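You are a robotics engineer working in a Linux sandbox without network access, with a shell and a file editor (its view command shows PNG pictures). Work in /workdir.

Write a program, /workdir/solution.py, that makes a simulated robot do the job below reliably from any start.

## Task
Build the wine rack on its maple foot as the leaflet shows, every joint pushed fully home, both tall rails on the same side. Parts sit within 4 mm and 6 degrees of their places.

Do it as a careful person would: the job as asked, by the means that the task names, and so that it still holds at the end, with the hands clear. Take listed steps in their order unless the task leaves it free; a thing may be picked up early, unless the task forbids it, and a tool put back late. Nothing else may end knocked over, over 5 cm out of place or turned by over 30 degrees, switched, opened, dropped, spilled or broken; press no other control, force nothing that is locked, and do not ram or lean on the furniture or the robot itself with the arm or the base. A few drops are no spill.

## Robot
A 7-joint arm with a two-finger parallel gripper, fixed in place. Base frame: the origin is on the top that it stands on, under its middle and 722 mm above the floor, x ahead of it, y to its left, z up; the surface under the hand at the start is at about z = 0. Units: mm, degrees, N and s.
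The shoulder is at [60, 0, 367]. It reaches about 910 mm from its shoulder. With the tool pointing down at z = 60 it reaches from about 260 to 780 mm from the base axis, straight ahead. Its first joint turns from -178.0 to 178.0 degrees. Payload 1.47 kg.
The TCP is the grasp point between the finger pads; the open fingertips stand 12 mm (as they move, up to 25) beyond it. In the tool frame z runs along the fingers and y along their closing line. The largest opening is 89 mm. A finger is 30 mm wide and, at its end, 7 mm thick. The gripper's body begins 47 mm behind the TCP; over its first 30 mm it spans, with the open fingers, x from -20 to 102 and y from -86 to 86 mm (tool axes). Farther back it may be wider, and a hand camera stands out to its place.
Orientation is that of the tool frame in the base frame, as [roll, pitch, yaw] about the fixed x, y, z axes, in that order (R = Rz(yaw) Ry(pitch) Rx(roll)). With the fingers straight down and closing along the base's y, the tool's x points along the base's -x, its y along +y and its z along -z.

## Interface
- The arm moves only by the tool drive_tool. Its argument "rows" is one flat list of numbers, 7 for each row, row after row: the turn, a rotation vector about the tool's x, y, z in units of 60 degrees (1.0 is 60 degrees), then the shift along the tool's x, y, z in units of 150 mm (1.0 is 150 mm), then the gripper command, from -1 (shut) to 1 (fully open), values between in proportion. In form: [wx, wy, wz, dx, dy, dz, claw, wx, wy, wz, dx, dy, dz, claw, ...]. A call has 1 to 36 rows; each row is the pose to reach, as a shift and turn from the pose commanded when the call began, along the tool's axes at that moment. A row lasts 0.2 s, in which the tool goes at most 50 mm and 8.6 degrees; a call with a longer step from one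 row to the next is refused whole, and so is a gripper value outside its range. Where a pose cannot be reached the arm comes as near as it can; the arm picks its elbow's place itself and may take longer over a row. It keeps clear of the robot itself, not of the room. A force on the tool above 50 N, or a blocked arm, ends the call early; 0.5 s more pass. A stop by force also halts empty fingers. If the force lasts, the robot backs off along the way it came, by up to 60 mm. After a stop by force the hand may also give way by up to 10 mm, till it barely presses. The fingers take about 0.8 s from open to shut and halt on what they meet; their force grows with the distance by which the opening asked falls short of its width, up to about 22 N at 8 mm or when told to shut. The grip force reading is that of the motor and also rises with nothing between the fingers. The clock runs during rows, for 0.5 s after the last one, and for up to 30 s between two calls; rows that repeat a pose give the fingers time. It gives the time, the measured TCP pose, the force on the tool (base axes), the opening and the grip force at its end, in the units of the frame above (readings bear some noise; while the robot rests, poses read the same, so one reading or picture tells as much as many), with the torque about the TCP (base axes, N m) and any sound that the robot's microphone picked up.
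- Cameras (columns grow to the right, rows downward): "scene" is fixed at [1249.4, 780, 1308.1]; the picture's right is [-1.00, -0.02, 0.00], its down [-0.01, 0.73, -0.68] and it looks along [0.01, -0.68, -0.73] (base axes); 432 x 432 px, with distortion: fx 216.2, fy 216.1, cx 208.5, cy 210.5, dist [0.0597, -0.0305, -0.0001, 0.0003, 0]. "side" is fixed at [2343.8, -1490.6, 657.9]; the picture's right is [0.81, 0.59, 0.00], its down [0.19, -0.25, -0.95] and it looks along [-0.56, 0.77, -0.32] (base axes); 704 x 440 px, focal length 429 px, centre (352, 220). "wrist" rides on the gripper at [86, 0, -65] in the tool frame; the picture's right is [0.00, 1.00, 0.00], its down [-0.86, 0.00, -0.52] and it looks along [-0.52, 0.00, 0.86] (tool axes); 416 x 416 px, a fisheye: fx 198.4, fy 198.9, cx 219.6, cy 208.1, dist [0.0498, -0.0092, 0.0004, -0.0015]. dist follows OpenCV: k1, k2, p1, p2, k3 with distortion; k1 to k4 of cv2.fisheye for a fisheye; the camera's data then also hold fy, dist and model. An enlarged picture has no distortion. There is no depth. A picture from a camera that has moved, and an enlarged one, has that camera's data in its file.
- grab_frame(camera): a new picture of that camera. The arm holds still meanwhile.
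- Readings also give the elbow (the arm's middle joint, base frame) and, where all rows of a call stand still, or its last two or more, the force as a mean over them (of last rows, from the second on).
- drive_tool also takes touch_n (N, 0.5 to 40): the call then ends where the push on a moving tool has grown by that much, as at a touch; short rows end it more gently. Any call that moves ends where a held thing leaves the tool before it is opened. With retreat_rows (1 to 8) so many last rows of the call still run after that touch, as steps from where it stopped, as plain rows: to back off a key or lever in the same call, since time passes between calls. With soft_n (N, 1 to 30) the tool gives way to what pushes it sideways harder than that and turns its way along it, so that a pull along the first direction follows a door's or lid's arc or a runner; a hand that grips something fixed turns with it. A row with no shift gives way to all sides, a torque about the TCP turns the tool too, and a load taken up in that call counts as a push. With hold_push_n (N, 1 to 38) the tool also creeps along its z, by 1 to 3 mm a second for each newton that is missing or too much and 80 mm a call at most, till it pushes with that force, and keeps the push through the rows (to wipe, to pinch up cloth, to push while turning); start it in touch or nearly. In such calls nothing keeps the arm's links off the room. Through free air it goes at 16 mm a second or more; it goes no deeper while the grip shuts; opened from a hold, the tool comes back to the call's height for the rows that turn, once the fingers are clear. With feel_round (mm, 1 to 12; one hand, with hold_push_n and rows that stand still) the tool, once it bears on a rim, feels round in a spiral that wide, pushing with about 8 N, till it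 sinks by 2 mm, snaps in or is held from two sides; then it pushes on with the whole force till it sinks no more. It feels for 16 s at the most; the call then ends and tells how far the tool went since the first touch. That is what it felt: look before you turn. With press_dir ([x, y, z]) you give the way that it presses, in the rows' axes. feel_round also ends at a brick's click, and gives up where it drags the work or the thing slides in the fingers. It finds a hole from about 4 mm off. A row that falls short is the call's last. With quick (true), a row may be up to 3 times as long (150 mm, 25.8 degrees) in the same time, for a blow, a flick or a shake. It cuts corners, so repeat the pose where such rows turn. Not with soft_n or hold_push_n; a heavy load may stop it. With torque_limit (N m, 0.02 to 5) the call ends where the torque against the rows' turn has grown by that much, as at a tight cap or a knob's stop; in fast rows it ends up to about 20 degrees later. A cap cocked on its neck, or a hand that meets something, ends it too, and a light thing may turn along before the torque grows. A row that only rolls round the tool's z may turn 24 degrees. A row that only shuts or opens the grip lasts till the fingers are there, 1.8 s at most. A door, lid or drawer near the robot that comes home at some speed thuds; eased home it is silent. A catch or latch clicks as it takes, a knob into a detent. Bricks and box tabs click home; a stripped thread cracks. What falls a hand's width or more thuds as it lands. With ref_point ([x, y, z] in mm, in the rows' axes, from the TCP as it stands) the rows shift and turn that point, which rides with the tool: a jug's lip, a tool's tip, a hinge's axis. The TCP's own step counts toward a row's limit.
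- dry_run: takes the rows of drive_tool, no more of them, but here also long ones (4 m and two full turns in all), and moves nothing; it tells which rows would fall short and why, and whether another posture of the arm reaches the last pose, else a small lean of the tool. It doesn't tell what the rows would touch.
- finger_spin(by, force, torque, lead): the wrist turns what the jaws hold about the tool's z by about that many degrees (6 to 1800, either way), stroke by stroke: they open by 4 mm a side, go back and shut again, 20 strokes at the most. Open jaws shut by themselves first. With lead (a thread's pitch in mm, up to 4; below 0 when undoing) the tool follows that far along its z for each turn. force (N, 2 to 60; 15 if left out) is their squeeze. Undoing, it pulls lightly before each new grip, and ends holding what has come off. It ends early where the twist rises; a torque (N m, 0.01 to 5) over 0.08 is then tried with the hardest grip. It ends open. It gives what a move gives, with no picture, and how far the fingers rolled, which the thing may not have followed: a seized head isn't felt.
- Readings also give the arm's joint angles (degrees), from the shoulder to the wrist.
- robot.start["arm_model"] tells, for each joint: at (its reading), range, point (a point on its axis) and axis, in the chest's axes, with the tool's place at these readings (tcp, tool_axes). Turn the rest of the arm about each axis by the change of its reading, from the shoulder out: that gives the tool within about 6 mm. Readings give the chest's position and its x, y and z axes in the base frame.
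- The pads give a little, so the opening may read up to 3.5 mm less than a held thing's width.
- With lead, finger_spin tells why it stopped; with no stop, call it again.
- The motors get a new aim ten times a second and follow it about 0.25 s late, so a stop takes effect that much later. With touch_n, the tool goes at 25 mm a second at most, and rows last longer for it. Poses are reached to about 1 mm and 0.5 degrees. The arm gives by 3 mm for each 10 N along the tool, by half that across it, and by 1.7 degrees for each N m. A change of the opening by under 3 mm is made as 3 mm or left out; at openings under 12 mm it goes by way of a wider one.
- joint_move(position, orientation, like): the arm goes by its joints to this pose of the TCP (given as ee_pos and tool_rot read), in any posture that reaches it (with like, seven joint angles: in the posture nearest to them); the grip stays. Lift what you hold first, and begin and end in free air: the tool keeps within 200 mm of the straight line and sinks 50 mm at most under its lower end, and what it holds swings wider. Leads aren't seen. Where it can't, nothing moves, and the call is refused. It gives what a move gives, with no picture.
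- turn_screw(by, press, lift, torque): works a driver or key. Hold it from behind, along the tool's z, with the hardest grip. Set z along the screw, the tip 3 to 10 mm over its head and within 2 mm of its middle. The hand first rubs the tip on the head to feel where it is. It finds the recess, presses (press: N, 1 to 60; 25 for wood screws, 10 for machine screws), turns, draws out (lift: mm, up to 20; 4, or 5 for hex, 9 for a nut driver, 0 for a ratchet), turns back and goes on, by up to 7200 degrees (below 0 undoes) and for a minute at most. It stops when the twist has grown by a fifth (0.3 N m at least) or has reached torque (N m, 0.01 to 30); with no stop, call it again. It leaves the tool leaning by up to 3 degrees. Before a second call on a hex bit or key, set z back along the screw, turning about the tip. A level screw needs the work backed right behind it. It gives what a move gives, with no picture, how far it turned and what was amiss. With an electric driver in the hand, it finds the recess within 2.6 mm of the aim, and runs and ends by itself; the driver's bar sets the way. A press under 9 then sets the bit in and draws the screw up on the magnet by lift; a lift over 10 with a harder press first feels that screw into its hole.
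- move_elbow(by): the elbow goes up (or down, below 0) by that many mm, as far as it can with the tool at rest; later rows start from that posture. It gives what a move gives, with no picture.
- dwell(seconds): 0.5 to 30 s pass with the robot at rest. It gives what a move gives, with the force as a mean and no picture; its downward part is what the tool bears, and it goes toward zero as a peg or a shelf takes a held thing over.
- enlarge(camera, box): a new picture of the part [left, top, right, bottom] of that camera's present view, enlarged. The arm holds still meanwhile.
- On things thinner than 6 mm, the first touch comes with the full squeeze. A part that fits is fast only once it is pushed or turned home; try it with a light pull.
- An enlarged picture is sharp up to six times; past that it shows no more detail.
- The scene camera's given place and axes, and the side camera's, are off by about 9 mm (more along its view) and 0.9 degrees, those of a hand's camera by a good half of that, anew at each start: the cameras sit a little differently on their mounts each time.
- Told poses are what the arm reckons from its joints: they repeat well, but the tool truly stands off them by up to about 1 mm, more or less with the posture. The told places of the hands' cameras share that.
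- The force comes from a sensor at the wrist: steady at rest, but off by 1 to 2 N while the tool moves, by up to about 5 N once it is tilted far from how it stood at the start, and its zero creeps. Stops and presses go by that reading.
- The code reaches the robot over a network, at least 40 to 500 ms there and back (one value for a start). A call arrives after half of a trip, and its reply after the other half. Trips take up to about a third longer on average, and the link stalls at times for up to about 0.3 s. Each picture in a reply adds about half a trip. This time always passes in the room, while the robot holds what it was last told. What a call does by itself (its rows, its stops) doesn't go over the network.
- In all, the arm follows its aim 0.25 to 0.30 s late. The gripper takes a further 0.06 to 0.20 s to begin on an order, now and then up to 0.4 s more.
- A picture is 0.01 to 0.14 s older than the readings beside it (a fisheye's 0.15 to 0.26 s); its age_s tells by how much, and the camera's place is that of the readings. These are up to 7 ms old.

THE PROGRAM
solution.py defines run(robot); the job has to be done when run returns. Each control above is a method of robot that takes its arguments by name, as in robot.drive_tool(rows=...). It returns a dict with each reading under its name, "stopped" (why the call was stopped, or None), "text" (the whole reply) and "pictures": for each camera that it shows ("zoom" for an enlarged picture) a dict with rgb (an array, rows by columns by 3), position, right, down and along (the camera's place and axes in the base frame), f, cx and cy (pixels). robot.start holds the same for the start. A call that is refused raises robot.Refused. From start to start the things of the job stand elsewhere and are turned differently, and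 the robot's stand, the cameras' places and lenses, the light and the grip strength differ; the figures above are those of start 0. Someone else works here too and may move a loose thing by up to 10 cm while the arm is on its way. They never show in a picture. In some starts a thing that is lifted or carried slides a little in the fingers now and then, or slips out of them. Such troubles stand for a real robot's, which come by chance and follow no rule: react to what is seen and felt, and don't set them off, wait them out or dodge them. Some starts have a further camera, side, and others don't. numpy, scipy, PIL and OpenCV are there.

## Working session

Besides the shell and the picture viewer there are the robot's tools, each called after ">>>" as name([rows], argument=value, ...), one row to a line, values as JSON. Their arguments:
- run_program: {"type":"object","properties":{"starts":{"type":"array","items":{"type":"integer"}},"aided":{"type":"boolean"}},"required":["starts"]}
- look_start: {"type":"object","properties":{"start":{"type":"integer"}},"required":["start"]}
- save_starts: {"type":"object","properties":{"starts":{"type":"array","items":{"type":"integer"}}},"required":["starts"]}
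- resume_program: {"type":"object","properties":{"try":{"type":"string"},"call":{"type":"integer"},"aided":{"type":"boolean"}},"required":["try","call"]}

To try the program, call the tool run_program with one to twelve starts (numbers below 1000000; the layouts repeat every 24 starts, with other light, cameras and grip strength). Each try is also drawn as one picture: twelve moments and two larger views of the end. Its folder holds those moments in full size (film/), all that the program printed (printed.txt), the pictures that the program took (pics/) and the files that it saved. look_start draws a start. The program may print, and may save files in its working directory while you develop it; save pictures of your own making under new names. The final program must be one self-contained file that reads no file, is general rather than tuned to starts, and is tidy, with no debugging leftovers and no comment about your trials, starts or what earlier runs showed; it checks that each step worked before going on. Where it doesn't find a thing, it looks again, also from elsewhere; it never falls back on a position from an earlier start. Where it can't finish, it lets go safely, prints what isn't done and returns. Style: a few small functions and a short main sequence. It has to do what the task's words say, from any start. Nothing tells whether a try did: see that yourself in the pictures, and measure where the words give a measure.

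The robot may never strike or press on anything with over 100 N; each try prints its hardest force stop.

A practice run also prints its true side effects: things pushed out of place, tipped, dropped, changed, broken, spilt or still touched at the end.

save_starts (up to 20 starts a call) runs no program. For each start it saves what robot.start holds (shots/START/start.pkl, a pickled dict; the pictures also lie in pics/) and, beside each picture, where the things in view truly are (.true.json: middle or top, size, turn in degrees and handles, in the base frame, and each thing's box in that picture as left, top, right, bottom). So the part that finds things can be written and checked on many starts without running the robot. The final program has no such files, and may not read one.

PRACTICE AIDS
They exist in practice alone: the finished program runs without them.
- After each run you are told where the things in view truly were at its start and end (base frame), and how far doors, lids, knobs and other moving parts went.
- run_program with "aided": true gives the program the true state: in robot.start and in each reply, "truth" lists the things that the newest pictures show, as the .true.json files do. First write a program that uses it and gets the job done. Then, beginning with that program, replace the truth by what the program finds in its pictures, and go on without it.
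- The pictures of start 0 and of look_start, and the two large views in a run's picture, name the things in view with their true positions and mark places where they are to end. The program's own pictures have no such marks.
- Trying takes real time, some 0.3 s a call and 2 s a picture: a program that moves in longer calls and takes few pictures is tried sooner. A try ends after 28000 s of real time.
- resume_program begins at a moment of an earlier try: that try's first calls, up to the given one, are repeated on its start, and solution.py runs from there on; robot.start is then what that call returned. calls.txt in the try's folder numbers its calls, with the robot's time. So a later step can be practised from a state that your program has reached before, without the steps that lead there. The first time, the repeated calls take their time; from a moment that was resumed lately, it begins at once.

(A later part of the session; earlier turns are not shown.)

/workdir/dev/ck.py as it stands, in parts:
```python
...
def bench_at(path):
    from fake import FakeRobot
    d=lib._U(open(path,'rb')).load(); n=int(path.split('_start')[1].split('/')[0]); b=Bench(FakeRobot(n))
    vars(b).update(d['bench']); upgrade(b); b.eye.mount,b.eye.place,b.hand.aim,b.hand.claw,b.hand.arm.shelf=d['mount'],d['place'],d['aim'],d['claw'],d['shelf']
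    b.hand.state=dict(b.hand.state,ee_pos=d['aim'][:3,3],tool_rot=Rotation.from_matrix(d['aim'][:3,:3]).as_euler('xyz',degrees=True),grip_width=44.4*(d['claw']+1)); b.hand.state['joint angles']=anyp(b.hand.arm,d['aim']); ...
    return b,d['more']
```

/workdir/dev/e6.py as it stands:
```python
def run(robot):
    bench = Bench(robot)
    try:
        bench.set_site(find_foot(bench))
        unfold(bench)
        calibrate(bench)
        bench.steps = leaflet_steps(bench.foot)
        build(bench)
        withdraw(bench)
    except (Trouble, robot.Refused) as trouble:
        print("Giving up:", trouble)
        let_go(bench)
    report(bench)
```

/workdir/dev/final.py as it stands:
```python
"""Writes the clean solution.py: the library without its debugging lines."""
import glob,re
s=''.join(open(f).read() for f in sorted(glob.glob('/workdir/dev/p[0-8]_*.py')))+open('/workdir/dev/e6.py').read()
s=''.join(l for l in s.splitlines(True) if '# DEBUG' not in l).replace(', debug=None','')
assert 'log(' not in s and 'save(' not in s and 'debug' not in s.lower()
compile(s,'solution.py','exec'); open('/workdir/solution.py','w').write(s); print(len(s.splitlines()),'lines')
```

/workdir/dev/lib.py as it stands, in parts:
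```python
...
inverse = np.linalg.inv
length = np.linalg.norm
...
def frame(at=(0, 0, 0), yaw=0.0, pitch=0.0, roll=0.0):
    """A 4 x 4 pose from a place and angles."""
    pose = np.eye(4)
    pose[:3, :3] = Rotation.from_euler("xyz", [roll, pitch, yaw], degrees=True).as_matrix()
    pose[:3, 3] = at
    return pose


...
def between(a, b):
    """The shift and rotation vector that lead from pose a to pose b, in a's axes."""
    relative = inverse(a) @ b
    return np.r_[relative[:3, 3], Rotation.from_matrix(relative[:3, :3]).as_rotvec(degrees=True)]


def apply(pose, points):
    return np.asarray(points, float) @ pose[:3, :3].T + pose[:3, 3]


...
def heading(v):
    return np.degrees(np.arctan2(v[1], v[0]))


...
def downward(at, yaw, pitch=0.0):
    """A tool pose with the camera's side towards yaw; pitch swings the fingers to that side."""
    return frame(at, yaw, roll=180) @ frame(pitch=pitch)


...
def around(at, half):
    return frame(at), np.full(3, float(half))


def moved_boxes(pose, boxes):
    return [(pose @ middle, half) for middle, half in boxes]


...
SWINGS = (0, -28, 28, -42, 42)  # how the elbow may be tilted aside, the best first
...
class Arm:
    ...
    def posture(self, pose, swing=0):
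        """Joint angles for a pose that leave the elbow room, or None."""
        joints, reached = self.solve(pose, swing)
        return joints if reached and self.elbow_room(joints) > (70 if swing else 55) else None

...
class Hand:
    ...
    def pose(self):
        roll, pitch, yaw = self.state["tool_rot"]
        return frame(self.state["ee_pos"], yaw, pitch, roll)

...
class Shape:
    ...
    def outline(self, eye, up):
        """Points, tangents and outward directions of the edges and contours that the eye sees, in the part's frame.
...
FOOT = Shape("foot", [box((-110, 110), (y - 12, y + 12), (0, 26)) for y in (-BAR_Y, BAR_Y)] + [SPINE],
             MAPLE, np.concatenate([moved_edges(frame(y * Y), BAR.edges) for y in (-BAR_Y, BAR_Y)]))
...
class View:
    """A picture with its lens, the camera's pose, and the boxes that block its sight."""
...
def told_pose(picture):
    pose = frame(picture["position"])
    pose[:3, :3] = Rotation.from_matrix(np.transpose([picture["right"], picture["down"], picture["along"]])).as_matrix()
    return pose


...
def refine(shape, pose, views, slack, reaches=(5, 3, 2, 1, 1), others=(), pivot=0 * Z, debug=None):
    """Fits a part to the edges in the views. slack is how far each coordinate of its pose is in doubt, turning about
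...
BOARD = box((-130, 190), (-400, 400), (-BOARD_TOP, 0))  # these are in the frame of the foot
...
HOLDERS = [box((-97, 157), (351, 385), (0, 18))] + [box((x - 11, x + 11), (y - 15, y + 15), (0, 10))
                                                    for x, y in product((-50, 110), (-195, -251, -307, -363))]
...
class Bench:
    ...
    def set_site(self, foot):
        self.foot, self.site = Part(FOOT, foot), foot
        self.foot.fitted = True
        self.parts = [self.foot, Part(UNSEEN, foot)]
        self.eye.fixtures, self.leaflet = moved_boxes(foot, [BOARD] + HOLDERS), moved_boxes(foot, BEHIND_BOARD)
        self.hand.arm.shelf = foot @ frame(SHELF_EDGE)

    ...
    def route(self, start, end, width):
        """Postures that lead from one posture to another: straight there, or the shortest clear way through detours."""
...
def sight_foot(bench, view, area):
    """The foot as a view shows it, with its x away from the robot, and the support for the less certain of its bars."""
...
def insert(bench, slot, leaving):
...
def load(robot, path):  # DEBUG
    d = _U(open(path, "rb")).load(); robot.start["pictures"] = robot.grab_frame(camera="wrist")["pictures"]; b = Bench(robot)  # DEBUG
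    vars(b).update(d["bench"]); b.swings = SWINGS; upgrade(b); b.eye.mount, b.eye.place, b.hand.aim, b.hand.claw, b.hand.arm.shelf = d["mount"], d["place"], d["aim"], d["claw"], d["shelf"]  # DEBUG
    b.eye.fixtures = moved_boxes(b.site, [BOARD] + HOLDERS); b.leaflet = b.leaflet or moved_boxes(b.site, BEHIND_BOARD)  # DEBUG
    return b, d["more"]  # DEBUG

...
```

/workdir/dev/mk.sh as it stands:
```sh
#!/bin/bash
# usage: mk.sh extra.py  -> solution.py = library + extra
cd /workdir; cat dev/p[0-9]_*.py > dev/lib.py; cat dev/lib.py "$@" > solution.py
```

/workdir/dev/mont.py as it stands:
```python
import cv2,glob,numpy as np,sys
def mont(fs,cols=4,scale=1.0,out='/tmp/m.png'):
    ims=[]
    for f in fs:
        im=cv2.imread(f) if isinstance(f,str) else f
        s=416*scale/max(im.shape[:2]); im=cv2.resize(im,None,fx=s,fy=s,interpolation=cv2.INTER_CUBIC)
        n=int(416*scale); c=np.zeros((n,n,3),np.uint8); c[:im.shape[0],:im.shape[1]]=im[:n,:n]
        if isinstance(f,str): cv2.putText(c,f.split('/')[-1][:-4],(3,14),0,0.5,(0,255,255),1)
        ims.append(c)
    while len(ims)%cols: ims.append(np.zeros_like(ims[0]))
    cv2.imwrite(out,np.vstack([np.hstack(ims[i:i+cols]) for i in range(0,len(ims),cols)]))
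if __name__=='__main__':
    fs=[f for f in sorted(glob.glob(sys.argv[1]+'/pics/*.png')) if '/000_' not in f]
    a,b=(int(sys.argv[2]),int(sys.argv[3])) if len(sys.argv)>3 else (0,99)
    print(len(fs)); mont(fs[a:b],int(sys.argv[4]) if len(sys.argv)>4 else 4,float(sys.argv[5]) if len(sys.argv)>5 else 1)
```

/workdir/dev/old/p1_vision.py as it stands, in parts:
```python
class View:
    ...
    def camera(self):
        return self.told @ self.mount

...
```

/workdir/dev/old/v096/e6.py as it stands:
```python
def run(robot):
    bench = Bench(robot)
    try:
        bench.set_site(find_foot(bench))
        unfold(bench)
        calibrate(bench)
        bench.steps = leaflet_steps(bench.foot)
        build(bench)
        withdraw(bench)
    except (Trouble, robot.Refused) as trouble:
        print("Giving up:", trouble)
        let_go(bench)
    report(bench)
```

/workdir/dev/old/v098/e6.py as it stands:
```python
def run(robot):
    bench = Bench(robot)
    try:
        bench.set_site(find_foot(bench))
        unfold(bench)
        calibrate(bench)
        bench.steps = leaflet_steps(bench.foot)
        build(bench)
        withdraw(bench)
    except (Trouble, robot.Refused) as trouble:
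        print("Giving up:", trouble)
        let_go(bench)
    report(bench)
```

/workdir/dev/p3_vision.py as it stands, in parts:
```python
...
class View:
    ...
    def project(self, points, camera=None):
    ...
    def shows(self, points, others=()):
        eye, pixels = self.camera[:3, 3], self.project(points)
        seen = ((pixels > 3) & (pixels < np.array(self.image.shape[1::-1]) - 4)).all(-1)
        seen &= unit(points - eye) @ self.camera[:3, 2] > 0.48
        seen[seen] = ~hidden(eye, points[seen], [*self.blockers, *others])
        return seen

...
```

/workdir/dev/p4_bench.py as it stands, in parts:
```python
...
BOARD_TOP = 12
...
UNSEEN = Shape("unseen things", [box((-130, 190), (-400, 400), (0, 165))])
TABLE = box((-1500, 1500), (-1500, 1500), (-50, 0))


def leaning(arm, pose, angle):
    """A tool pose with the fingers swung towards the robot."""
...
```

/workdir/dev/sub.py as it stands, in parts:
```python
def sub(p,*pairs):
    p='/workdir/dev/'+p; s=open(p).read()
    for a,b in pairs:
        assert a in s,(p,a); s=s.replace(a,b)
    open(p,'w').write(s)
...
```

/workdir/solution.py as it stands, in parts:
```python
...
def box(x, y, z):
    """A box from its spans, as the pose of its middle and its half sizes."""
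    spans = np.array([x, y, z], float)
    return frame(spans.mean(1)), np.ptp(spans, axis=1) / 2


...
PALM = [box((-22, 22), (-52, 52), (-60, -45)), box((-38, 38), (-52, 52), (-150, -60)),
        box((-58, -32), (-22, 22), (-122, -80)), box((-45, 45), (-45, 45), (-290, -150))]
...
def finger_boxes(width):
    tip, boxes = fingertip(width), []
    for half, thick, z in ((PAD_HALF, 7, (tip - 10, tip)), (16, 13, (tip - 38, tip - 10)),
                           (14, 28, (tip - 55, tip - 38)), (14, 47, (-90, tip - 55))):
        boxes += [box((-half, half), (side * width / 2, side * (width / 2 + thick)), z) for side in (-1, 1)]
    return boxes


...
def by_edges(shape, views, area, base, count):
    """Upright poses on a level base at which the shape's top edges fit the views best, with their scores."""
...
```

```bash
cd /workdir/dev && dev=1 && ./mk.sh dev/e6.py && cp old/final_099.py ../solution.py && cat s1.py | head -20; cat > t75.py <<'EOF'
import sys, json, cv2, numpy as np
sys.path.insert(0,'/workdir/dev')
from lib import *
d='/workdir/runs/100_start5031/pics/'
def pic(name):
    p=json.load(open(d+name+'.json')); p['rgb']=cv2.imread(d+name+'.png')[...,::-1].copy(); return p
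true=frame([520,-32,12],45)
class B: pass
b=B(); b.hand=B(); b.hand.arm=B(); b.hand.arm.shoulder=np.array([60,0,367.])
fix=moved_boxes(true,[BOARD]+HOLDERS)
def view(name):
    p=pic(name); return View(p,told_pose(p),fix)
v=view('002_wrist'); pose,s=sight_foot(b,v,around(v.camera[:3,3],480)); print('first',between(true,pose),s)
guess=frame([*pose[:2,3],12],heading(pose[:3,0]))
for n in (18,24,30,36):
    v=view('%03d_wrist'%n); pose,s=sight_foot(b,v,around(guess[:3,3],130)); print(n,between(true,pose),s)
    vs=[view('%03d_zoom'%(n+k)) for k in (1,2)]
    f=refine(FOOT,pose,vs,[3,3,3,1,1,1],(2,1,1)); print('   ',between(true,f.pose),f.support,[refine(FOOT,f.pose,[w],np.zeros(6),(1,)).support for w in vs])
    f=refine(FOOT,pose,vs,[3,3,3,1,1,1],(5,3,2,1,1)); print('   ',between(true,f.pose),f.support,[refine(FOOT,f.pose,[w],np.zeros(6),(1,)).support for w in vs])
EOF
export OMP_NUM_THREADS=1 OPENBLAS_NUM_THREADS=1; python -W ignore t75.py
```

```text
import sys,pickle,time; sys.path.insert(0,'dev')
from lib import *
import dbg
from mont import mont
def views_of(run):
    d=pickle.load(open(f"/workdir/runs/{run}/survey.pkl",'rb')); vs=[]
    for x in d['views']:
        v=View.__new__(View); v.__dict__.update(x); v.rgb=v.image.clip(0,255).astype(np.uint8); vs.append(v)
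    return d['foot'],vs
if __name__=='__main__':
    site,vs=views_of('018_start0')
    v=vs[1]
    rgb=cv2.imread('runs/018_start0/pics/038_zoom.png')
    k=3; im=cv2.resize(rgb,None,fx=k,fy=k,interpolation=cv2.INTER_CUBIC)
    for sh,y in ((TALL,-195),(LOW,-251),(TALL,-307),(LOW,-363)):
        p,s=refine(sh,site@frame([30,y,0]),[vs[0],v,vs[2]],[5,5,0,0,0,2]); print(sh.name,between(site,p),s)
        pts,_=sh.outline(apply(inverse(p),v.camera[:3,3]))
        for a in v.project(apply(p,pts)): cv2.circle(im,tuple(int(round(((x+.5)*k-.5)*16)) for x in a),16,(0,255,0),-1,shift=4)
    cv2.imwrite('/tmp/m.png',im)
first [-2.23  8.57 15.79 -0.11  0.19  0.41] 0.9571984435797666
18 [-4.46 -5.91  1.6  -0.23 -0.2   1.18] 0.6211453744493393
    [-4.95 -4.68  3.48 -1.71 -0.73  0.71] 0.5648604269293924 [0.6619718309859155, 0.42412451361867703]
    [-5.01 -4.6   3.64 -1.79 -0.71  0.69] 0.5730706075533661 [0.6676056338028169, 0.42023346303501946]
24 [-9.57 -6.95  3.01  0.36 -0.16  0.64] 0.6277777777777778
    [-10.4   -6.75   2.51   0.36  -0.83   0.48] 0.5023923444976076 [0.6256983240223464, 0.4380165289256198]
    [-11.34  -6.87   2.13   0.73  -0.76   0.47] 0.49278846153846156 [0.5921787709497207, 0.42916666666666664]
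30 [5.35 5.32 9.28 0.74 0.22 0.36] 0.6270491803278688
    [5.88 4.61 9.63 1.56 0.36 0.42] 0.6494845360824743 [0.4672131147540984, 0.8688524590163934]
    [ 6.41  4.1  10.38  2.04 -0.07  0.28] 0.6927835051546392 [0.5081967213114754, 0.8852459016393442]
36 [ 1.22 -1.81  9.18  1.19  0.38  0.54] 0.6070038910505836
    [ 1.44 -1.95  8.91  1.78  0.1   0.46] 0.6614481409001957 [0.5719844357976653, 0.7509727626459144]
    [ 1.57 -2.34  9.12  2.13  0.27  0.52] 0.6771037181996086 [0.5758754863813229, 0.7898832684824902]
```

```bash
cd /workdir/dev && cat >> t75.py <<'EOF'
def draw(name,v,pose,k=1):
    im=cv2.resize(cv2.imread(d+name+'.png'),None,fx=k,fy=k,interpolation=cv2.INTER_CUBIC)
    pts=apply(pose,FOOT.outline(apply(inverse(pose),v.camera[:3,3]),Z)[0]); pts=pts[v.shows(pts)]
    for a in v.project(pts): cv2.circle(im,tuple(int(round(((x+.5)*k-.5)*16)) for x in a),16,(0,0,255),-1,shift=4)
    return im
cols=[]
for n in (18,24,30):
    v=view('%03d_wrist'%n); pose,s=sight_foot(b,v,around(guess[:3,3],130))
    names=['%03d_zoom'%(n+k) for k in (1,2)]; vs=[view(x) for x in names]
    f=refine(FOOT,pose,vs,[3,3,3,1,1,1],(2,1,1))
    cols.append(np.vstack([draw(x,w,f.pose,1.5) for x,w in zip(names,vs)]))
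cv2.imwrite('/tmp/m.png',np.hstack(cols))
EOF
export OMP_NUM_THREADS=1 OPENBLAS_NUM_THREADS=1; python -W ignore t75.py >/dev/null; cd ..; for r in 100_start5031 100_start5030 099_start5027 099_start5017; do cat runs/$r/pics/002_wrist.json | cut -c130-; echo; done
```

```text
0.8565], "f": 198.4, "cx": 219.6, "cy": 208.1, "fy": 198.9, "dist": [0.0498, -0.0092, 0.0004, -0.0015], "model": "fisheye", "age_s": 0.208}

 -0.8557], "f": 198.4, "cx": 219.6, "cy": 208.1, "fy": 198.9, "dist": [0.0498, -0.0092, 0.0004, -0.0015], "model": "fisheye", "age_s": 0.202}

-0.8564], "f": 198.4, "cx": 219.6, "cy": 208.1, "fy": 198.9, "dist": [0.0498, -0.0092, 0.0004, -0.0015], "model": "fisheye", "age_s": 0.213}

 -0.8563], "f": 198.4, "cx": 219.6, "cy": 208.1, "fy": 198.9, "dist": [0.0498, -0.0092, 0.0004, -0.0015], "model": "fisheye", "age_s": 0.237}
```

View /tmp/m.png

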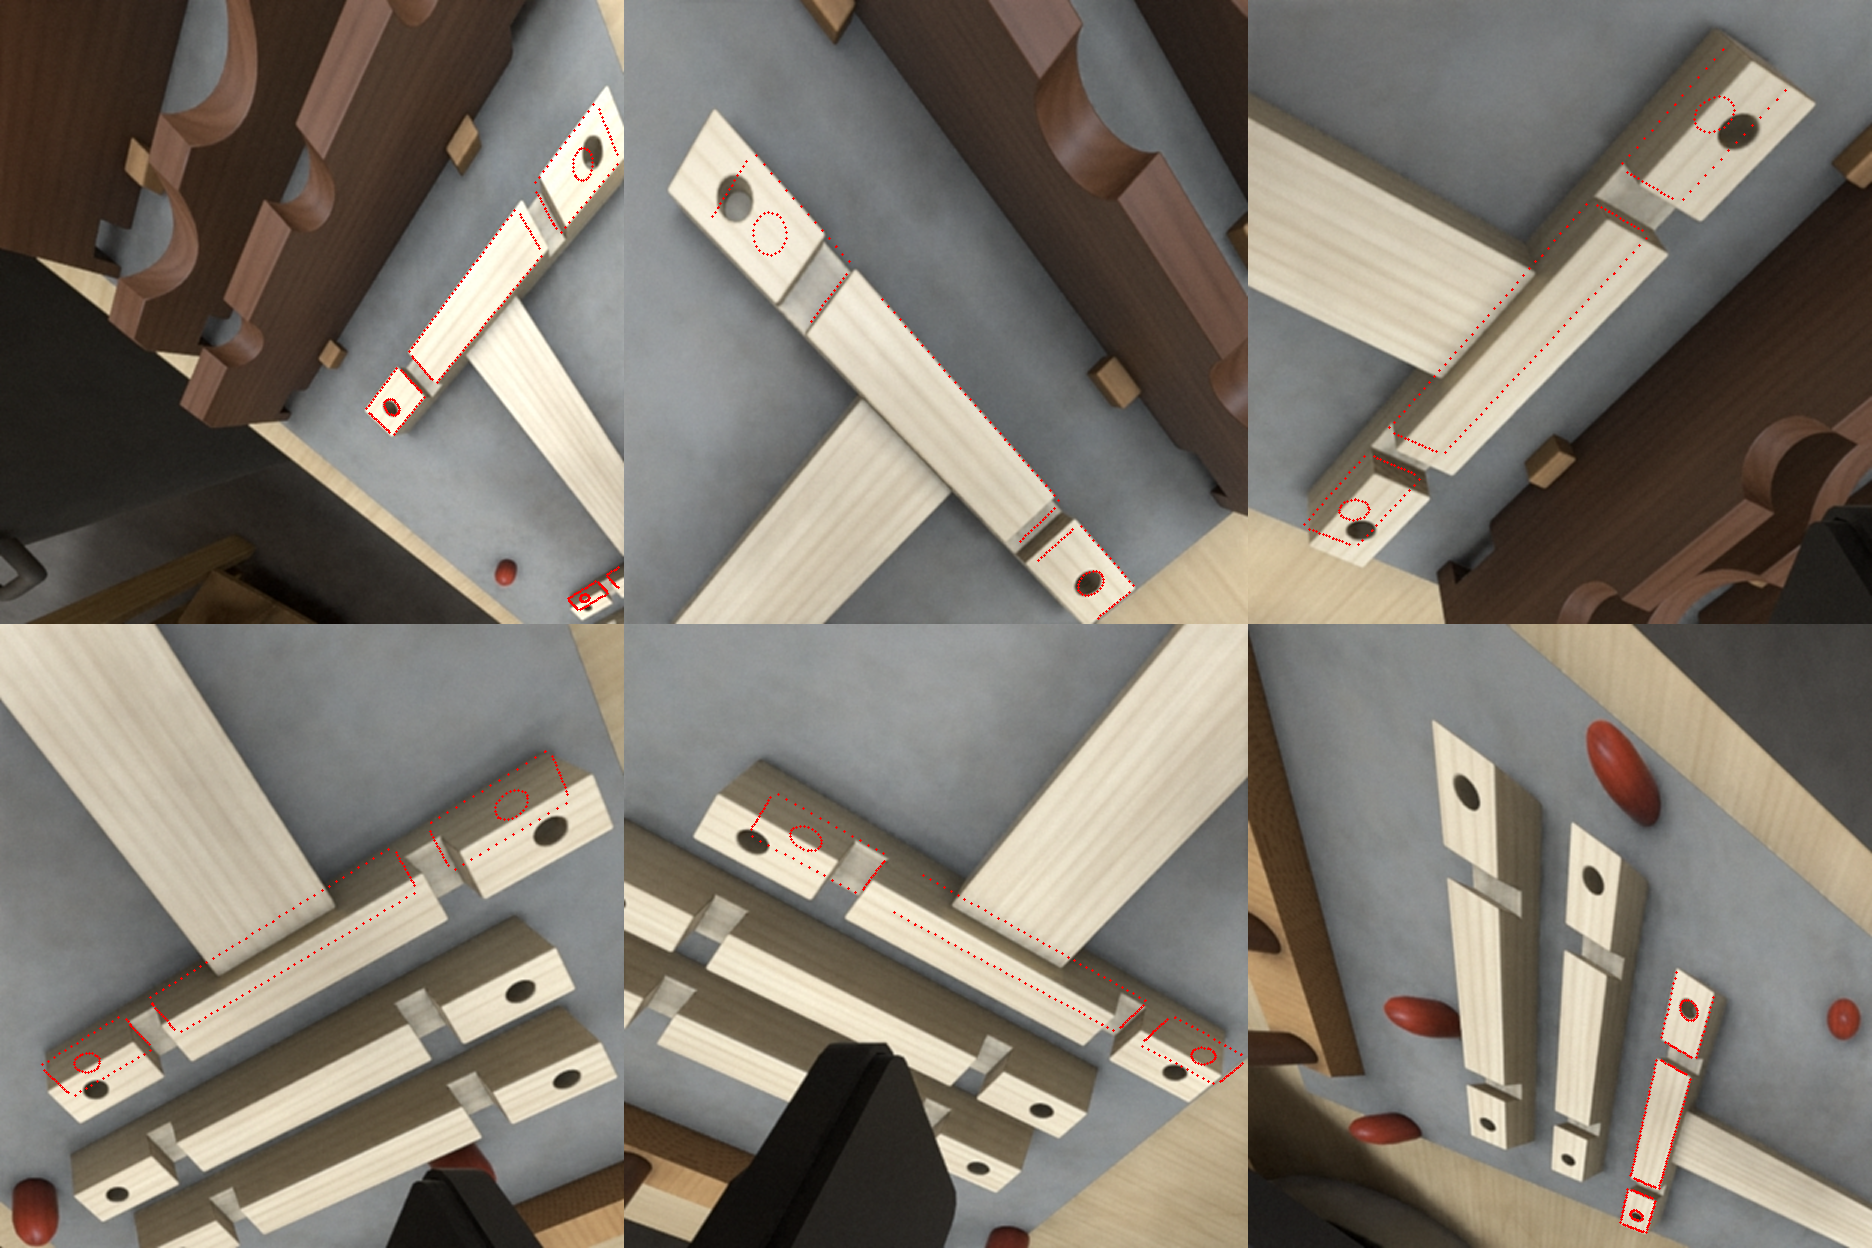

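```bash
cd /workdir && grep -h "^mount" runs/*/log.txt | python -c "
import sys,re,numpy as np
np.set_printoptions(precision=2,suppress=True)
r=np.array([[float(x) for x in re.search(r'\[(.*?)\]',l).group(1).split()] for l in sys.stdin]); r=np.unique(np.round(r,0),axis=0) if 0 else r
print(len(r)); print('std',r.std(0)); print('min',r.min(0)); print('max',r.max(0)); print(np.sort(r[:,2])[:12],np.sort(r[:,2])[-12:])
"; grep -h "^sighting" runs/0[89]*/log.txt | awk '{print $NF}' | sort -n | head -30 | tr '\n' ' '; echo; grep -h "^sighting" runs/0[89]*/log.txt | wc -l; grep -h "^foot" runs/0[89]*/log.txt | awk '{print $2,$3,$NF}' | sort -k3 -n | awk '$3>0.5' | head -20; sed -n 180,262p dev/p4_bench.py
```

```text
226
std [2.92 3.02 5.9  0.3  0.3  0.33]
min [ -7.79  -6.52 -18.68  -0.97  -0.8   -0.7 ]
max [ 8.29  8.35 15.43  0.81  1.03  0.76]
[-18.68 -17.05 -15.38 -14.94 -13.46 -13.28 -11.99 -10.85 -10.79 -10.38
 -10.36  -9.73] [ 8.55  8.57  8.61  8.68  9.76 10.15 10.87 11.55 12.01 13.65 15.23 15.43]
0.93 0.93 0.93 0.93 0.93 0.93 0.94 0.94 0.94 0.94 0.94 0.94 0.94 0.94 0.94 0.94 0.95 0.95 0.95 0.95 0.95 0.95 0.95 0.95 0.95 0.95 0.95 0.95 0.95 0.95 
532
(0, 0) 0.54
0 [343.38 0.58
80 [347.08 0.65
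160 [ 0.68
(0, 160) 0.69
(0, 0) 0.77
0 [ 0.79
0 [ 0.79
0 [512.68 0.81
(0, 0) 0.82
80 [ 0.82
(-25, 80) 0.83
(0, 160) 0.83
0 [ 0.83
(0, 160) 0.84
(0, 160) 0.84
0 [ 0.84
(0, 0) 0.85
(0, 160) 0.85
240 [ 0.85
def sight_foot(bench, view, area):
    """The foot as a view shows it, with its x away from the robot, and the support for the less certain of its bars."""
    def support(pose):
        return min(refine(BAR, pose @ frame(y * Y), [view], np.zeros(6), (1,)).support for y in (-BAR_Y, BAR_Y))
    matches = [match for lift in (-8, 0, 8) for match in by_edges(FOOT, [view], area, BOARD_TOP + lift, 3)]
    poses = [refine(FOOT, pose, [view], [8, 8, 8, 0.5, 0.5, 3]).pose for pose, score in matches if score > 0.3]
    pose = max(poses, key=support, default=area[0])
    return pose @ frame(yaw=180 * ((pose[:3, 3] - bench.hand.arm.shoulder) @ pose[:3, 0] < 0)), support(pose)


def find_foot(bench):
    """Looks round from where the hand is, moving only the wrist: it turns, and then also tilts to either side."""
    hand, first = bench.hand, bench.hand.joints
    for tilt, spin in product((0, -25, 25), (0, 80, 160, 240)):
        if tilt or spin:
            hand.swing(first + [0, 0, 0, 0, tilt, 0, -np.sign(first[6]) * spin])
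        view = bench.eye.wide()
        pose, support = sight_foot(bench, view, around(view.camera[:3, 3], 480))
        log("foot", (tilt, spin), pose[:3, 3], support)  # DEBUG
        if support > 0.8:
            return frame([*pose[:2, 3], BOARD_TOP], heading(pose[:3, 0]))
    raise Trouble("the foot is not to be seen")


def unfolding(bench, turns):
    """Postures that bring the elbow out from under the shelf, stand the upper arm up and line up the joints."""
    arm, now, front = bench.hand.arm, bench.hand.joints, heading(bench.site[:3, 0])
    points, axes, tool = arm.chain(now)
    idle = np.linalg.svd(np.c_[np.cross(axes, tool[:3, 3] - points), axes].T)[2][-1]

    def postures(swing, lift, turn):
        swung, bend = now + swing * idle, np.array([0, 0, 0, -1, 0, 1, 0])
        turned = np.r_[np.clip(swung[0] + turn, front - 165, 165), swung[1:]]
        return np.array([now, swung + lift * bend, turned + lift * bend, turned + 15 * bend,
                         [turned[0], 0, front - turned[0], 103, 0, 77, now[6]], [front, 12, 0, 103, 0, 65, 0]])

    def danger(joints):
        tool = arm.chain(joints)[2]
        rooms = (arm.elbow_room(joints), (inverse(arm.shelf) @ tool)[0, 3] / 2 + 20, tool[2, 3] - 235)
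        return np.exp(-np.array(rooms) / 10).sum()

    def cost(path):
        dangers = [danger(joints) for a, b in zip(path, path[1:]) for joints in np.linspace(a, b, 6)]
        return sum(dangers) + np.abs(path[2] - now).sum() / 3000
    return min((postures(*way) for way in product((0, 25, -25), (0, 6), turns)), key=cost)[1:]


def unfold(bench):
    hand = bench.hand
    for turns in ((0, 15, -15, 30, -30, 45, 60, 75), (0, 15, -15), (0,)):
        if all(np.abs(joints - hand.joints).max() < 1 or hand.swing(joints) for joints in unfolding(bench, turns)):
            return
    raise Trouble("the arm cannot unfold")


def calibrate(bench):
    """Finds how the camera sits on the hand, and the foot's exact place, from several views of the foot."""
    guess, eye, sightings = bench.foot.pose, bench.eye, []
    for turn, x, y in ((-80, 40, 0), (0, 0, -60), (80, 60, -20), (0, 60, 40)):
        yaw = heading(guess[:3, 3] - bench.hand.arm.shoulder) + turn
        bench.travel(*(downward(apply(guess, [x + out, y, 205]), yaw) for out in (0, 40, 80)))
        view = eye.wide()
        pose = sight_foot(bench, view, around(guess[:3, 3], 130))[0]
        views = [eye.close(apply(pose, [[-115, y, 26], [115, y, 26]])) for y in (-BAR_Y, BAR_Y)]
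        pose, support, _ = refine(FOOT, pose, views, [3, 3, 3, 1, 1, 1], (2, 1, 1))
        log("sighting", between(guess, pose), support)  # DEBUG
        if support > 0.85:
            sightings.append((view.camera, inverse(view.camera) @ pose))
    if len(sightings) < 3:
        raise Trouble("the foot could not be measured")

    def foot(x):
        return guess @ frame([x[6], x[7], 0], x[8])

    def misfit(x):
        gaps = [between(foot(x), camera @ nudge(x[:6]) @ seen) * [1, 1, 1, 2, 2, 4] for camera, seen in sightings]
        return np.r_[np.ravel(gaps), x[:3] / 20, x[3:6] / 3]
    fit = least_squares(misfit, np.zeros(9))
    log("mount", fit.x[:6], "foot", foot(fit.x)[:3, 3], heading(foot(fit.x)[:3, 0]), "worst", np.abs(fit.fun).max())  # DEBUG
    eye.mount = nudge(fit.x[:6])
    bench.set_site(foot(fit.x))
```

```bash
cd /workdir/dev && cat sub.py && python - <<'EOF'
from sub import sub
sub('p4_bench.py',
('''the support for the less certain of its bars."""
''','''the support for the less certain of its bars.
    The camera may sit nearer or farther than it is told to, so the foot is sought at several heights."""
'''),
("for lift in (-8, 0, 8) for match in by_edges(FOOT, [view], area, BOARD_TOP + lift, 3)]",
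 "for lift in range(-32, 33, 8) for match in by_edges(FOOT, [view], area, BOARD_TOP + lift, 3)]"),
('''    for turn, x, y in ((-80, 40, 0), (0, 0, -60), (80, 60, -20), (0, 60, 40)):
''','''    for turn, x, y in FOOT_VIEWS:
'''),
('''inverse(view.camera) @ pose))
    if len(sightings) < 3:''','''inverse(view.camera) @ pose))
        if len(sightings) == 4:
            break
    if len(sightings) < 3:'''),
('''TABLE = box((-1500, 1500), (-1500, 1500), (-50, 0))
''','''TABLE = box((-1500, 1500), (-1500, 1500), (-50, 0))
FOOT_VIEWS = ((-80, 40, 0), (0, 0, -60), (80, 60, -20), (0, 60, 40),  # the hand's turn and its place over the foot
              (-50, 20, -30), (50, 30, 10), (-25, 50, 20), (25, 20, -40))
'''))
EOF
./mk.sh dev/e6.py; cp old/final_099.py ../solution.py; export OMP_NUM_THREADS=1 OPENBLAS_NUM_THREADS=1; time python -W ignore t75.py; cat t74.py | head -30
```

```text
def sub(p,*pairs):
    p='/workdir/dev/'+p; s=open(p).read()
    for a,b in pairs:
        assert a in s,(p,a); s=s.replace(a,b)
    open(p,'w').write(s)
def cut(p,a,b,new):
    p='/workdir/dev/'+p; s=open(p).read(); i=s.index(a); j=s.index(b,i) if b else len(s)
    open(p,'w').write(s[:i]+new+s[j:])
first [-2.23  8.59 15.86 -0.1   0.19  0.41] 0.9649805447470817
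18 [-6.89 -1.03 16.03  0.1   0.16  0.38] 0.9403669724770642
    [-6.97 -0.84 16.61 -0.11  0.24  0.37] 0.9949066213921901 [0.9910714285714286, 0.9883268482490273]
    [-6.97 -0.84 16.61 -0.11  0.24  0.37] 0.9949066213921901 [0.9910714285714286, 0.9883268482490273]
24 [ 1.37 -4.81 15.67  0.19 -0.2   0.27] 0.9166666666666666
    [ 1.23 -4.78 16.34 -0.03 -0.11  0.33] 0.9785202863961814 [0.949438202247191, 0.9877049180327869]
    [ 1.23 -4.78 16.34 -0.03 -0.11  0.33] 0.9785202863961814 [0.949438202247191, 0.9877049180327869]
30 [ 7.49  2.69 16.13 -0.07 -0.11  0.38] 0.9344262295081968
    [ 7.46  2.27 16.52  0.19 -0.13  0.33] 0.9670103092783505 [0.9672131147540983, 0.9426229508196722]
    [ 7.46  2.27 16.52  0.19 -0.13  0.33] 0.9670103092783505 [0.9672131147540983, 0.9426229508196722]
36 [ 2.26 -5.3  16.69 -0.16 -0.02  0.35] 0.953307392996109
    [ 2.08 -5.12 17.08 -0.29 -0.06  0.36] 0.9882583170254403 [0.9727626459143969, 0.9883268482490273]
    [ 2.07 -5.12 17.08 -0.29 -0.06  0.36] 0.9863013698630136 [0.9727626459143969, 0.9883268482490273]
from ck import *
lib.log=lambda *a: None
# every finial of a layout as the last one, with only the post nearest to the robot left
seen=set()
for run in sorted(glob.glob('/workdir/runs/09[0356]_start*'))[::-1]:
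    n=int(run.split('start')[1])%24
    if n in seen or n%2!=int(sys.argv[1]): continue
    L=[l for l in open(run+'/log.txt') if l.startswith(('===== fin','----- fin'))]
    L0=[l for l in open(run+'/log.txt') if l.startswith(('===== low','===== tall'))]
    t=next(float(l.split()[-1]) for l in L if float(l.split()[-1])>float(L0[-1].split()[-1]))
    f=min(glob.glob(run+'/*_fit.pkl'),key=lambda f:abs(float(f.split('/')[-1].split('_')[0])-t))
    b,_=bench_at(f)
    if len(b.loose(FINIAL))<4: continue
    seen.add(n)
    for k in range(4):
        b,_=bench_at(f); fin=b.loose(FINIAL); keep=fin.pop(k); keep.pose=settled(b,FINIAL,keep.pose)
        slots=sorted(b.open_slots(),key=lambda s:-length(s.seat[:2,3]))
        for p,s in zip(fin,slots): p.pose,p.fitted,s.part=s.seat,True,p
        t0=time.time()
        try:
            action,plan=choose(b); part,hold,taking,leaving=plan
            print(n,apply(inverse(b.site),keep.middle).round(),keep.upright,action.__name__,*((between(frame(roll=180), inverse(part.pose) @ taking.tool).round()[2],taking[1:4],leaving[1:4]) if action is not drag else ()),round(time.time()-t0),flush=True)
        except Trouble as e: print(n,apply(inverse(b.site),keep.middle).round(),keep.upright,'TROUBLE',e,flush=True)
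real	0m36.515s
user	0m35.831s
sys	0m0.700s
```

```bash
cd /workdir/dev && cat ck.py | head -30; cat > t76.py <<'EOF'
from ck import *
lib.log=lambda *a: None
seen=set()
for run in sorted(glob.glob('/workdir/runs/09[5678]_start*')):
    f=sorted(glob.glob(run+'/*.pkl'))[0]
    b,_=bench_at(f); key=tuple(np.round(b.site[:2,3]/25))
    if key in seen: continue
    seen.add(key); b.held=None; b.set_site(b.site); g=b.site; now=None; out=[]
    for turn,x,y in FOOT_VIEWS:
        yaw=heading(g[:3,3]-b.hand.arm.shoulder)+turn
        for sw,o in product(SWINGS,(0,40,80)):
            j=b.hand.arm.posture(downward(apply(g,[x+o,y,205]),yaw),sw)
            r=None if j is None else b.route(j if now is None else now,j,89)
            if r: out.append((sw,o,len(r))); now=j; break
        else: out.append(None)
    print(g[:2,3].round(),out)
EOF
cat > t77.py <<'EOF'
import sys, json, glob, cv2, numpy as np, time
sys.path.insert(0,'/workdir/dev')
from lib import *
import re
class B: pass
b=B(); b.hand=B(); b.hand.arm=B(); b.hand.arm.shoulder=np.array([60,0,367.])
sites=[frame([345,-390,12],0),frame([345,-340,12],0),frame([520,-32,12],45),frame([449,39,12],45)]
for run in sorted(glob.glob('/workdir/runs/099_*')+glob.glob('/workdir/runs/100_*')+glob.glob('/workdir/runs/098_*'))[int(sys.argv[1])::2]:
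    names=sorted(glob.glob(run+'/pics/*.json')); names=[n[:-5] for n in names if not '/000_' in n]
    first=next(i for i,n in enumerate(names) if n.endswith('zoom'))
    for name in names[:first-1]:
        p=json.load(open(name+'.json')); p['rgb']=cv2.imread(name+'.png')[...,::-1].copy()
        v=View(p,told_pose(p),[]); t=time.time(); pose,s=sight_foot(b,v,around(v.camera[:3,3],480))
        e=min((between(x,pose) for x in sites),key=lambda e:length(e[:2]))
        print(run[-9:],name[-9:],e[[0,1,2,5]].round(),round(s,2),round(time.time()-t),flush=True)
EOF
export OMP_NUM_THREADS=1 OPENBLAS_NUM_THREADS=1; python -W ignore t76.py; python -W ignore t77.py 0 > /tmp/a0.txt & python -W ignore t77.py 1 > /tmp/a1.txt; wait; cat /tmp/a0.txt /tmp/a1.txt
```

```text
import sys,glob,time; sys.path.insert(0,'/workdir/dev')
from lib import *
import lib, dbg
from mont import mont
lib.log=lambda *a: print(*[round(x, 2) if isinstance(x, float) else x for x in a])
def anyp(arm,p): return next((j for s in SWINGS if (j:=arm.posture(p,s)) is not None),arm.solve(p,0)[0])
def ck(path):
    d=lib._U(open(path,'rb')).load(); run=path.rsplit('/',1)[0]
    fs=[f for f in sorted(glob.glob(run+'/pics/*.png'),key=lambda f:int(f.split('/')[-1].split('_')[0])) if '/000_' not in f and ('wrist' in f or 'zoom' in f)]
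    vs=[]
    if 'PATH =' in open(run+'/solution.py').read(): fs=fs[1+('zoom' in fs[0]):]
    for x in d['more'].get('views',[]):
        v=View.__new__(View); v.__dict__.update(x); v.file=fs[v.n]; v.rgb=cv2.imread(v.file)[:,:,::-1].copy(); v.image=cv2.GaussianBlur(v.rgb.astype(np.float32),(0,0),0.7); vs.append(v)
    return d,vs
def cks(run,tag): return sorted(glob.glob(f'/workdir/runs/{run}/*_{tag}.pkl'))
def overlay(v,items,k=2,others=()):
    im=cv2.resize(np.ascontiguousarray(v.rgb[:,:,::-1]),None,fx=k,fy=k,interpolation=cv2.INTER_CUBIC)
    for sh,p in items:
        pts=apply(p,sh.outline(apply(inverse(p),v.camera[:3,3]),p[2,:3])[0]); pts=pts[v.shows(pts,others)]
        for a in v.project(pts): cv2.circle(im,tuple(int(round(((x+.5)*k-.5)*16)) for x in a),14,(0,255,0),-1,shift=4)
    return im
def bench_at(path):
    from fake import FakeRobot
    d=lib._U(open(path,'rb')).load(); n=int(path.split('_start')[1].split('/')[0]); b=Bench(FakeRobot(n))
    vars(b).update(d['bench']); upgrade(b); b.eye.mount,b.eye.place,b.hand.aim,b.hand.claw,b.hand.arm.shelf=d['mount'],d['place'],d['aim'],d['claw'],d['shelf']
    b.hand.state=dict(b.hand.state,ee_pos=d['aim'][:3,3],tool_rot=Rotation.from_matrix(d['aim'][:3,:3]).as_euler('xyz',degrees=True),grip_width=44.4*(d['claw']+1)); b.hand.state['joint angles']=anyp(b.hand.arm,d['aim']); b.swings=SWINGS; b.eye.fixtures=moved_boxes(b.site,[BOARD]+HOLDERS); b.leaflet=b.leaflet or moved_boxes(b.site,BEHIND_BOARD)
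    return b,d['more']
[ 344. -389.] [(0, 0, 1), (0, 0, 1), (0, 0, 1), (0, 0, 1), (0, 0, 1), (0, 0, 1), (0, 0, 1), (0, 0, 1)]
[520. -32.] [(0, 0, 1), (0, 0, 1), (0, 0, 1), (0, 0, 1), (0, 0, 1), (0, 0, 1), (0, 0, 1), (0, 0, 1)]
[449.  40.] [(0, 40, 1), (0, 40, 1), (0, 0, 1), (0, 40, 1), (0, 40, 1), (0, 40, 1), (0, 40, 1), (0, 40, 1)]
[ 345. -340.] [(0, 0, 1), (0, 0, 1), (0, 0, 1), (0, 0, 1), (0, 0, 1), (0, 0, 1), (0, 0, 1), (0, 0, 1)]
start3117 002_wrist [ 2.  4.  8. -0.] 0.76 14
start3119 002_wrist [ 2. -0. -0.  0.] 0.95 16
start3121 002_wrist [-4. -1.  7. -0.] 0.94 15
start3124 002_wrist [ 5. -2. -4.  0.] 0.98 16
start3134 002_wrist [-4. -3.  6.  0.] 0.98 17
start3151 002_wrist [-1.  5. -7. -0.] 0.9 17
start5016 002_wrist [ 2.  5. -6. -0.] 0.77 16
start5018 002_wrist [  3. -10.  -6.   1.] 0.97 17
start5020 002_wrist [-8. -1.  0. -0.] 0.92 20
start5022 002_wrist [-4.  4.  6.  0.] 0.97 17
start5024 002_wrist [ 7. -3. -3.  0.] 0.92 18
start5026 002_wrist [-1. -3.  6. -0.] 0.73 19
start5028 002_wrist [  3.   1. -11.   0.] 0.95 19
start5030 002_wrist [ 2. -5.  6. -1.] 0.94 19
start5032 002_wrist [-4. -4. -5. -0.] 0.98 17
start5034 002_wrist [ 3. -3.  1. -0.] 0.96 19
start5036 002_wrist [-185.  -45.   -0.  -45.] 0.52 16
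start5036 006_wrist [31.  6. -8.  0.] 0.46 17
start5036 010_wrist [-3.  0. -7.  0.] 0.79 17
start5038 002_wrist [ 9. -3.  7. -0.] 0.96 19
start3118 002_wrist [-2. -1.  7.  0.] 0.98 16
start3120 002_wrist [-0. 18. 20. -1.] 0.56 15
start3120 006_wrist [-197.  -41.  -17.  -45.] 0.58 16
start3120 010_wrist [-4.  9.  2.  0.] 0.64 16
start3122 002_wrist [-13.   1.   2.  -0.] 0.96 16
start3125 002_wrist [-1. -4. -6.  0.] 0.82 15
start3147 002_wrist [-5.  1. -3.  0.] 0.97 15
start3158 002_wrist [ 6. -6.  1. -0.] 0.65 17
start5017 002_wrist [-1. -1. -3.  0.] 0.91 20
start5019 002_wrist [ 4.  3. -8.  0.] 0.99 18
start5021 002_wrist [0. 4. 5. 0.] 0.93 18
start5023 002_wrist [ -0.  -7. -10.   0.] 0.97 20
start5025 002_wrist [-5. -0. -7.  0.] 0.96 18
start5027 002_wrist [-3.  4. -3. -0.] 0.93 17
start5029 002_wrist [ 1.  6.  3. -0.] 0.97 17
start5031 002_wrist [-2.  9. 16.  0.] 0.96 16
start5033 002_wrist [-6.  6. -5. -1.] 0.97 18
start5035 002_wrist [-0. -7.  3. -0.] 0.95 16
start5037 002_wrist [-10.   3.   7.   0.] 0.94 17
start5039 002_wrist [-6. -7. -0. -0.] 0.98 19
```

```bash
cd /workdir/dev && python - <<'EOF'
s=open('t77.py').read()
s=s.replace("    names=sorted(","    if run[-4:] not in ('3117','5016','5026','5036','3120','3125','3158'): continue\n    names=sorted(",1)
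s=s.replace("v=View(p,told_pose(p),[])","v=View(p,told_pose(p),moved_boxes(told_pose(p)@inverse(place),finger_boxes(89)+PALM[:2]))")
s=s.replace("sites=[","place=told_pose(dict(position=[86,0,-65],right=[0,1,0],down=[-.856,0,-.517],along=[-.517,0,.856]))\nsites=[")
open('t78.py','w').write(s)
EOF
export OMP_NUM_THREADS=1 OPENBLAS_NUM_THREADS=1; python -W ignore t78.py 0 > /tmp/a0.txt & python -W ignore t78.py 1 > /tmp/a1.txt; wait; cat /tmp/a0.txt /tmp/a1.txt; cd /workdir; python dev/final.py; awk 'length>120' solution.py; diff solution.py dev/old/final_099.py
```

```text
start3117 002_wrist [ 2.  4.  8. -0.] 0.93 18
start5016 002_wrist [ 2.  5. -6. -0.] 0.95 18
start5026 002_wrist [-2. -4.  6. -0.] 0.89 17
start5036 002_wrist [-185.  -45.   -0.  -45.] 0.52 16
start5036 006_wrist [ 63.  69. 314. -45.] 0.0 15
start5036 010_wrist [ -4.  -3. -10.   0.] 0.88 15
start3120 002_wrist [-0. 18. 20. -1.] 0.56 18
start3120 006_wrist [-189.  -36.   13.  -45.] 0.58 18
start3120 010_wrist [-5.  4. -2.  0.] 0.83 17
start3125 002_wrist [-1. -5. -7.  0.] 0.91 16
start3158 002_wrist [ 7. -6.  1. -0.] 0.95 16
1760 lines
693,694d692
< FOOT_VIEWS = ((-80, 40, 0), (0, 0, -60), (80, 60, -20), (0, 60, 40),  # the hand's turn and its place over the foot
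<               (-50, 20, -30), (50, 30, 10), (-25, 50, 20), (25, 20, -40))
861,862c859
<     """The foot as a view shows it, with its x away from the robot, and the support for the less certain of its bars.
<     The camera may sit nearer or farther than it is told to, so the foot is sought at several heights."""
---
>     """The foot as a view shows it, with its x away from the robot, and the support for the less certain of its bars."""
865c862
<     matches = [match for lift in range(-32, 33, 8) for match in by_edges(FOOT, [view], area, BOARD_TOP + lift, 3)]
---
>     matches = [match for lift in (-8, 0, 8) for match in by_edges(FOOT, [view], area, BOARD_TOP + lift, 3)]
918c915
<     for turn, x, y in FOOT_VIEWS:
---
>     for turn, x, y in ((-80, 40, 0), (0, 0, -60), (80, 60, -20), (0, 60, 40)):
927,928d923
<         if len(sightings) == 4:
<             break
```

>>> run_program(starts=[5031])

```text
start 5031: the program ran to its end; ended at 758 s after 507 calls; force stops 0; side effects: none; picture: runs/101_start5031/film.png
truly, at the start (base frame, mm): tall notched rail middle [679.0, -148.0, 45.0], turned -135.0 degrees; low scalloped rail middle [718.0, -188.0, 35.0], turned -135.0 degrees; notched maple runner middle [406.0, 124.0, 25.0], turned 135.0 degrees; tall notched rail middle [758.0, -228.0, 45.0], turned -135.0 degrees; low scalloped rail middle [798.0, -267.0, 35.0], turned -135.0 degrees; notched maple runner middle [366.0, 164.0, 25.0], turned 135.0 degrees; turned walnut post middle [355.0, 324.0, 89.0], turned 135.0 degrees; red finial middle [197.0, 117.0, 27.0], turned 66.0 degrees; turned walnut post middle [305.0, 274.0, 89.0], turned 135.0 degrees; red finial middle [591.0, 96.0, 27.0], turned -62.0 degrees; turned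 walnut post middle [256.0, 225.0, 89.0], turned 135.0 degrees; red finial middle [506.0, 224.0, 27.0], turned 150.0 degrees; turned walnut post middle [206.0, 175.0, 89.0], turned 135.0 degrees; red finial middle [306.0, 169.0, 27.0], turned -167.0 degrees; maple rack foot middle [520.0, -32.0, 25.0], turned 135.0 degrees; wine rack parts board middle [541.0, -11.0, 15.0], turned 135.0 degrees
truly, at the end (base frame, mm): tall notched rail middle [560.0, 11.0, 45.0], turned 135.0 degrees; low scalloped rail middle [474.0, -73.0, 35.0], turned 135.0 degrees; notched maple runner middle [609.0, -123.0, 146.0], turned 135.0 degrees; tall notched rail middle [559.0, 11.0, 166.0], turned -45.0 degrees; low scalloped rail middle [474.0, -73.0, 156.0], turned -45.0 degrees; notched maple runner middle [425.0, 61.0, 146.0], turned 135.0 degrees; turned walnut post middle [675.0, -58.0, 97.0], turned 91.0 degrees; red finial middle [359.0, -4.0, 174.0], turned 127.0 degrees; turned walnut post middle [491.0, 127.0, 97.0], turned 105.0 degrees; red finial middle [675.0, -58.0, 174.0], turned -44.0 degrees; turned walnut post middle [543.0, -188.0, 97.0], turned 77.0 degrees; red finial middle [491.0, 127.0, 174.0], turned 149.0 degrees; turned walnut post middle [359.0, -4.0, 97.0], turned 91.0 degrees; red finial middle [543.0, -188.0, 174.0], turned -169.0 degrees; maple rack foot middle [517.0, -31.0, 25.0], turned 135.0 degrees; wine rack parts board middle [541.0, -11.0, 15.0], turned 135.0 degrees
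The rack is built.
```

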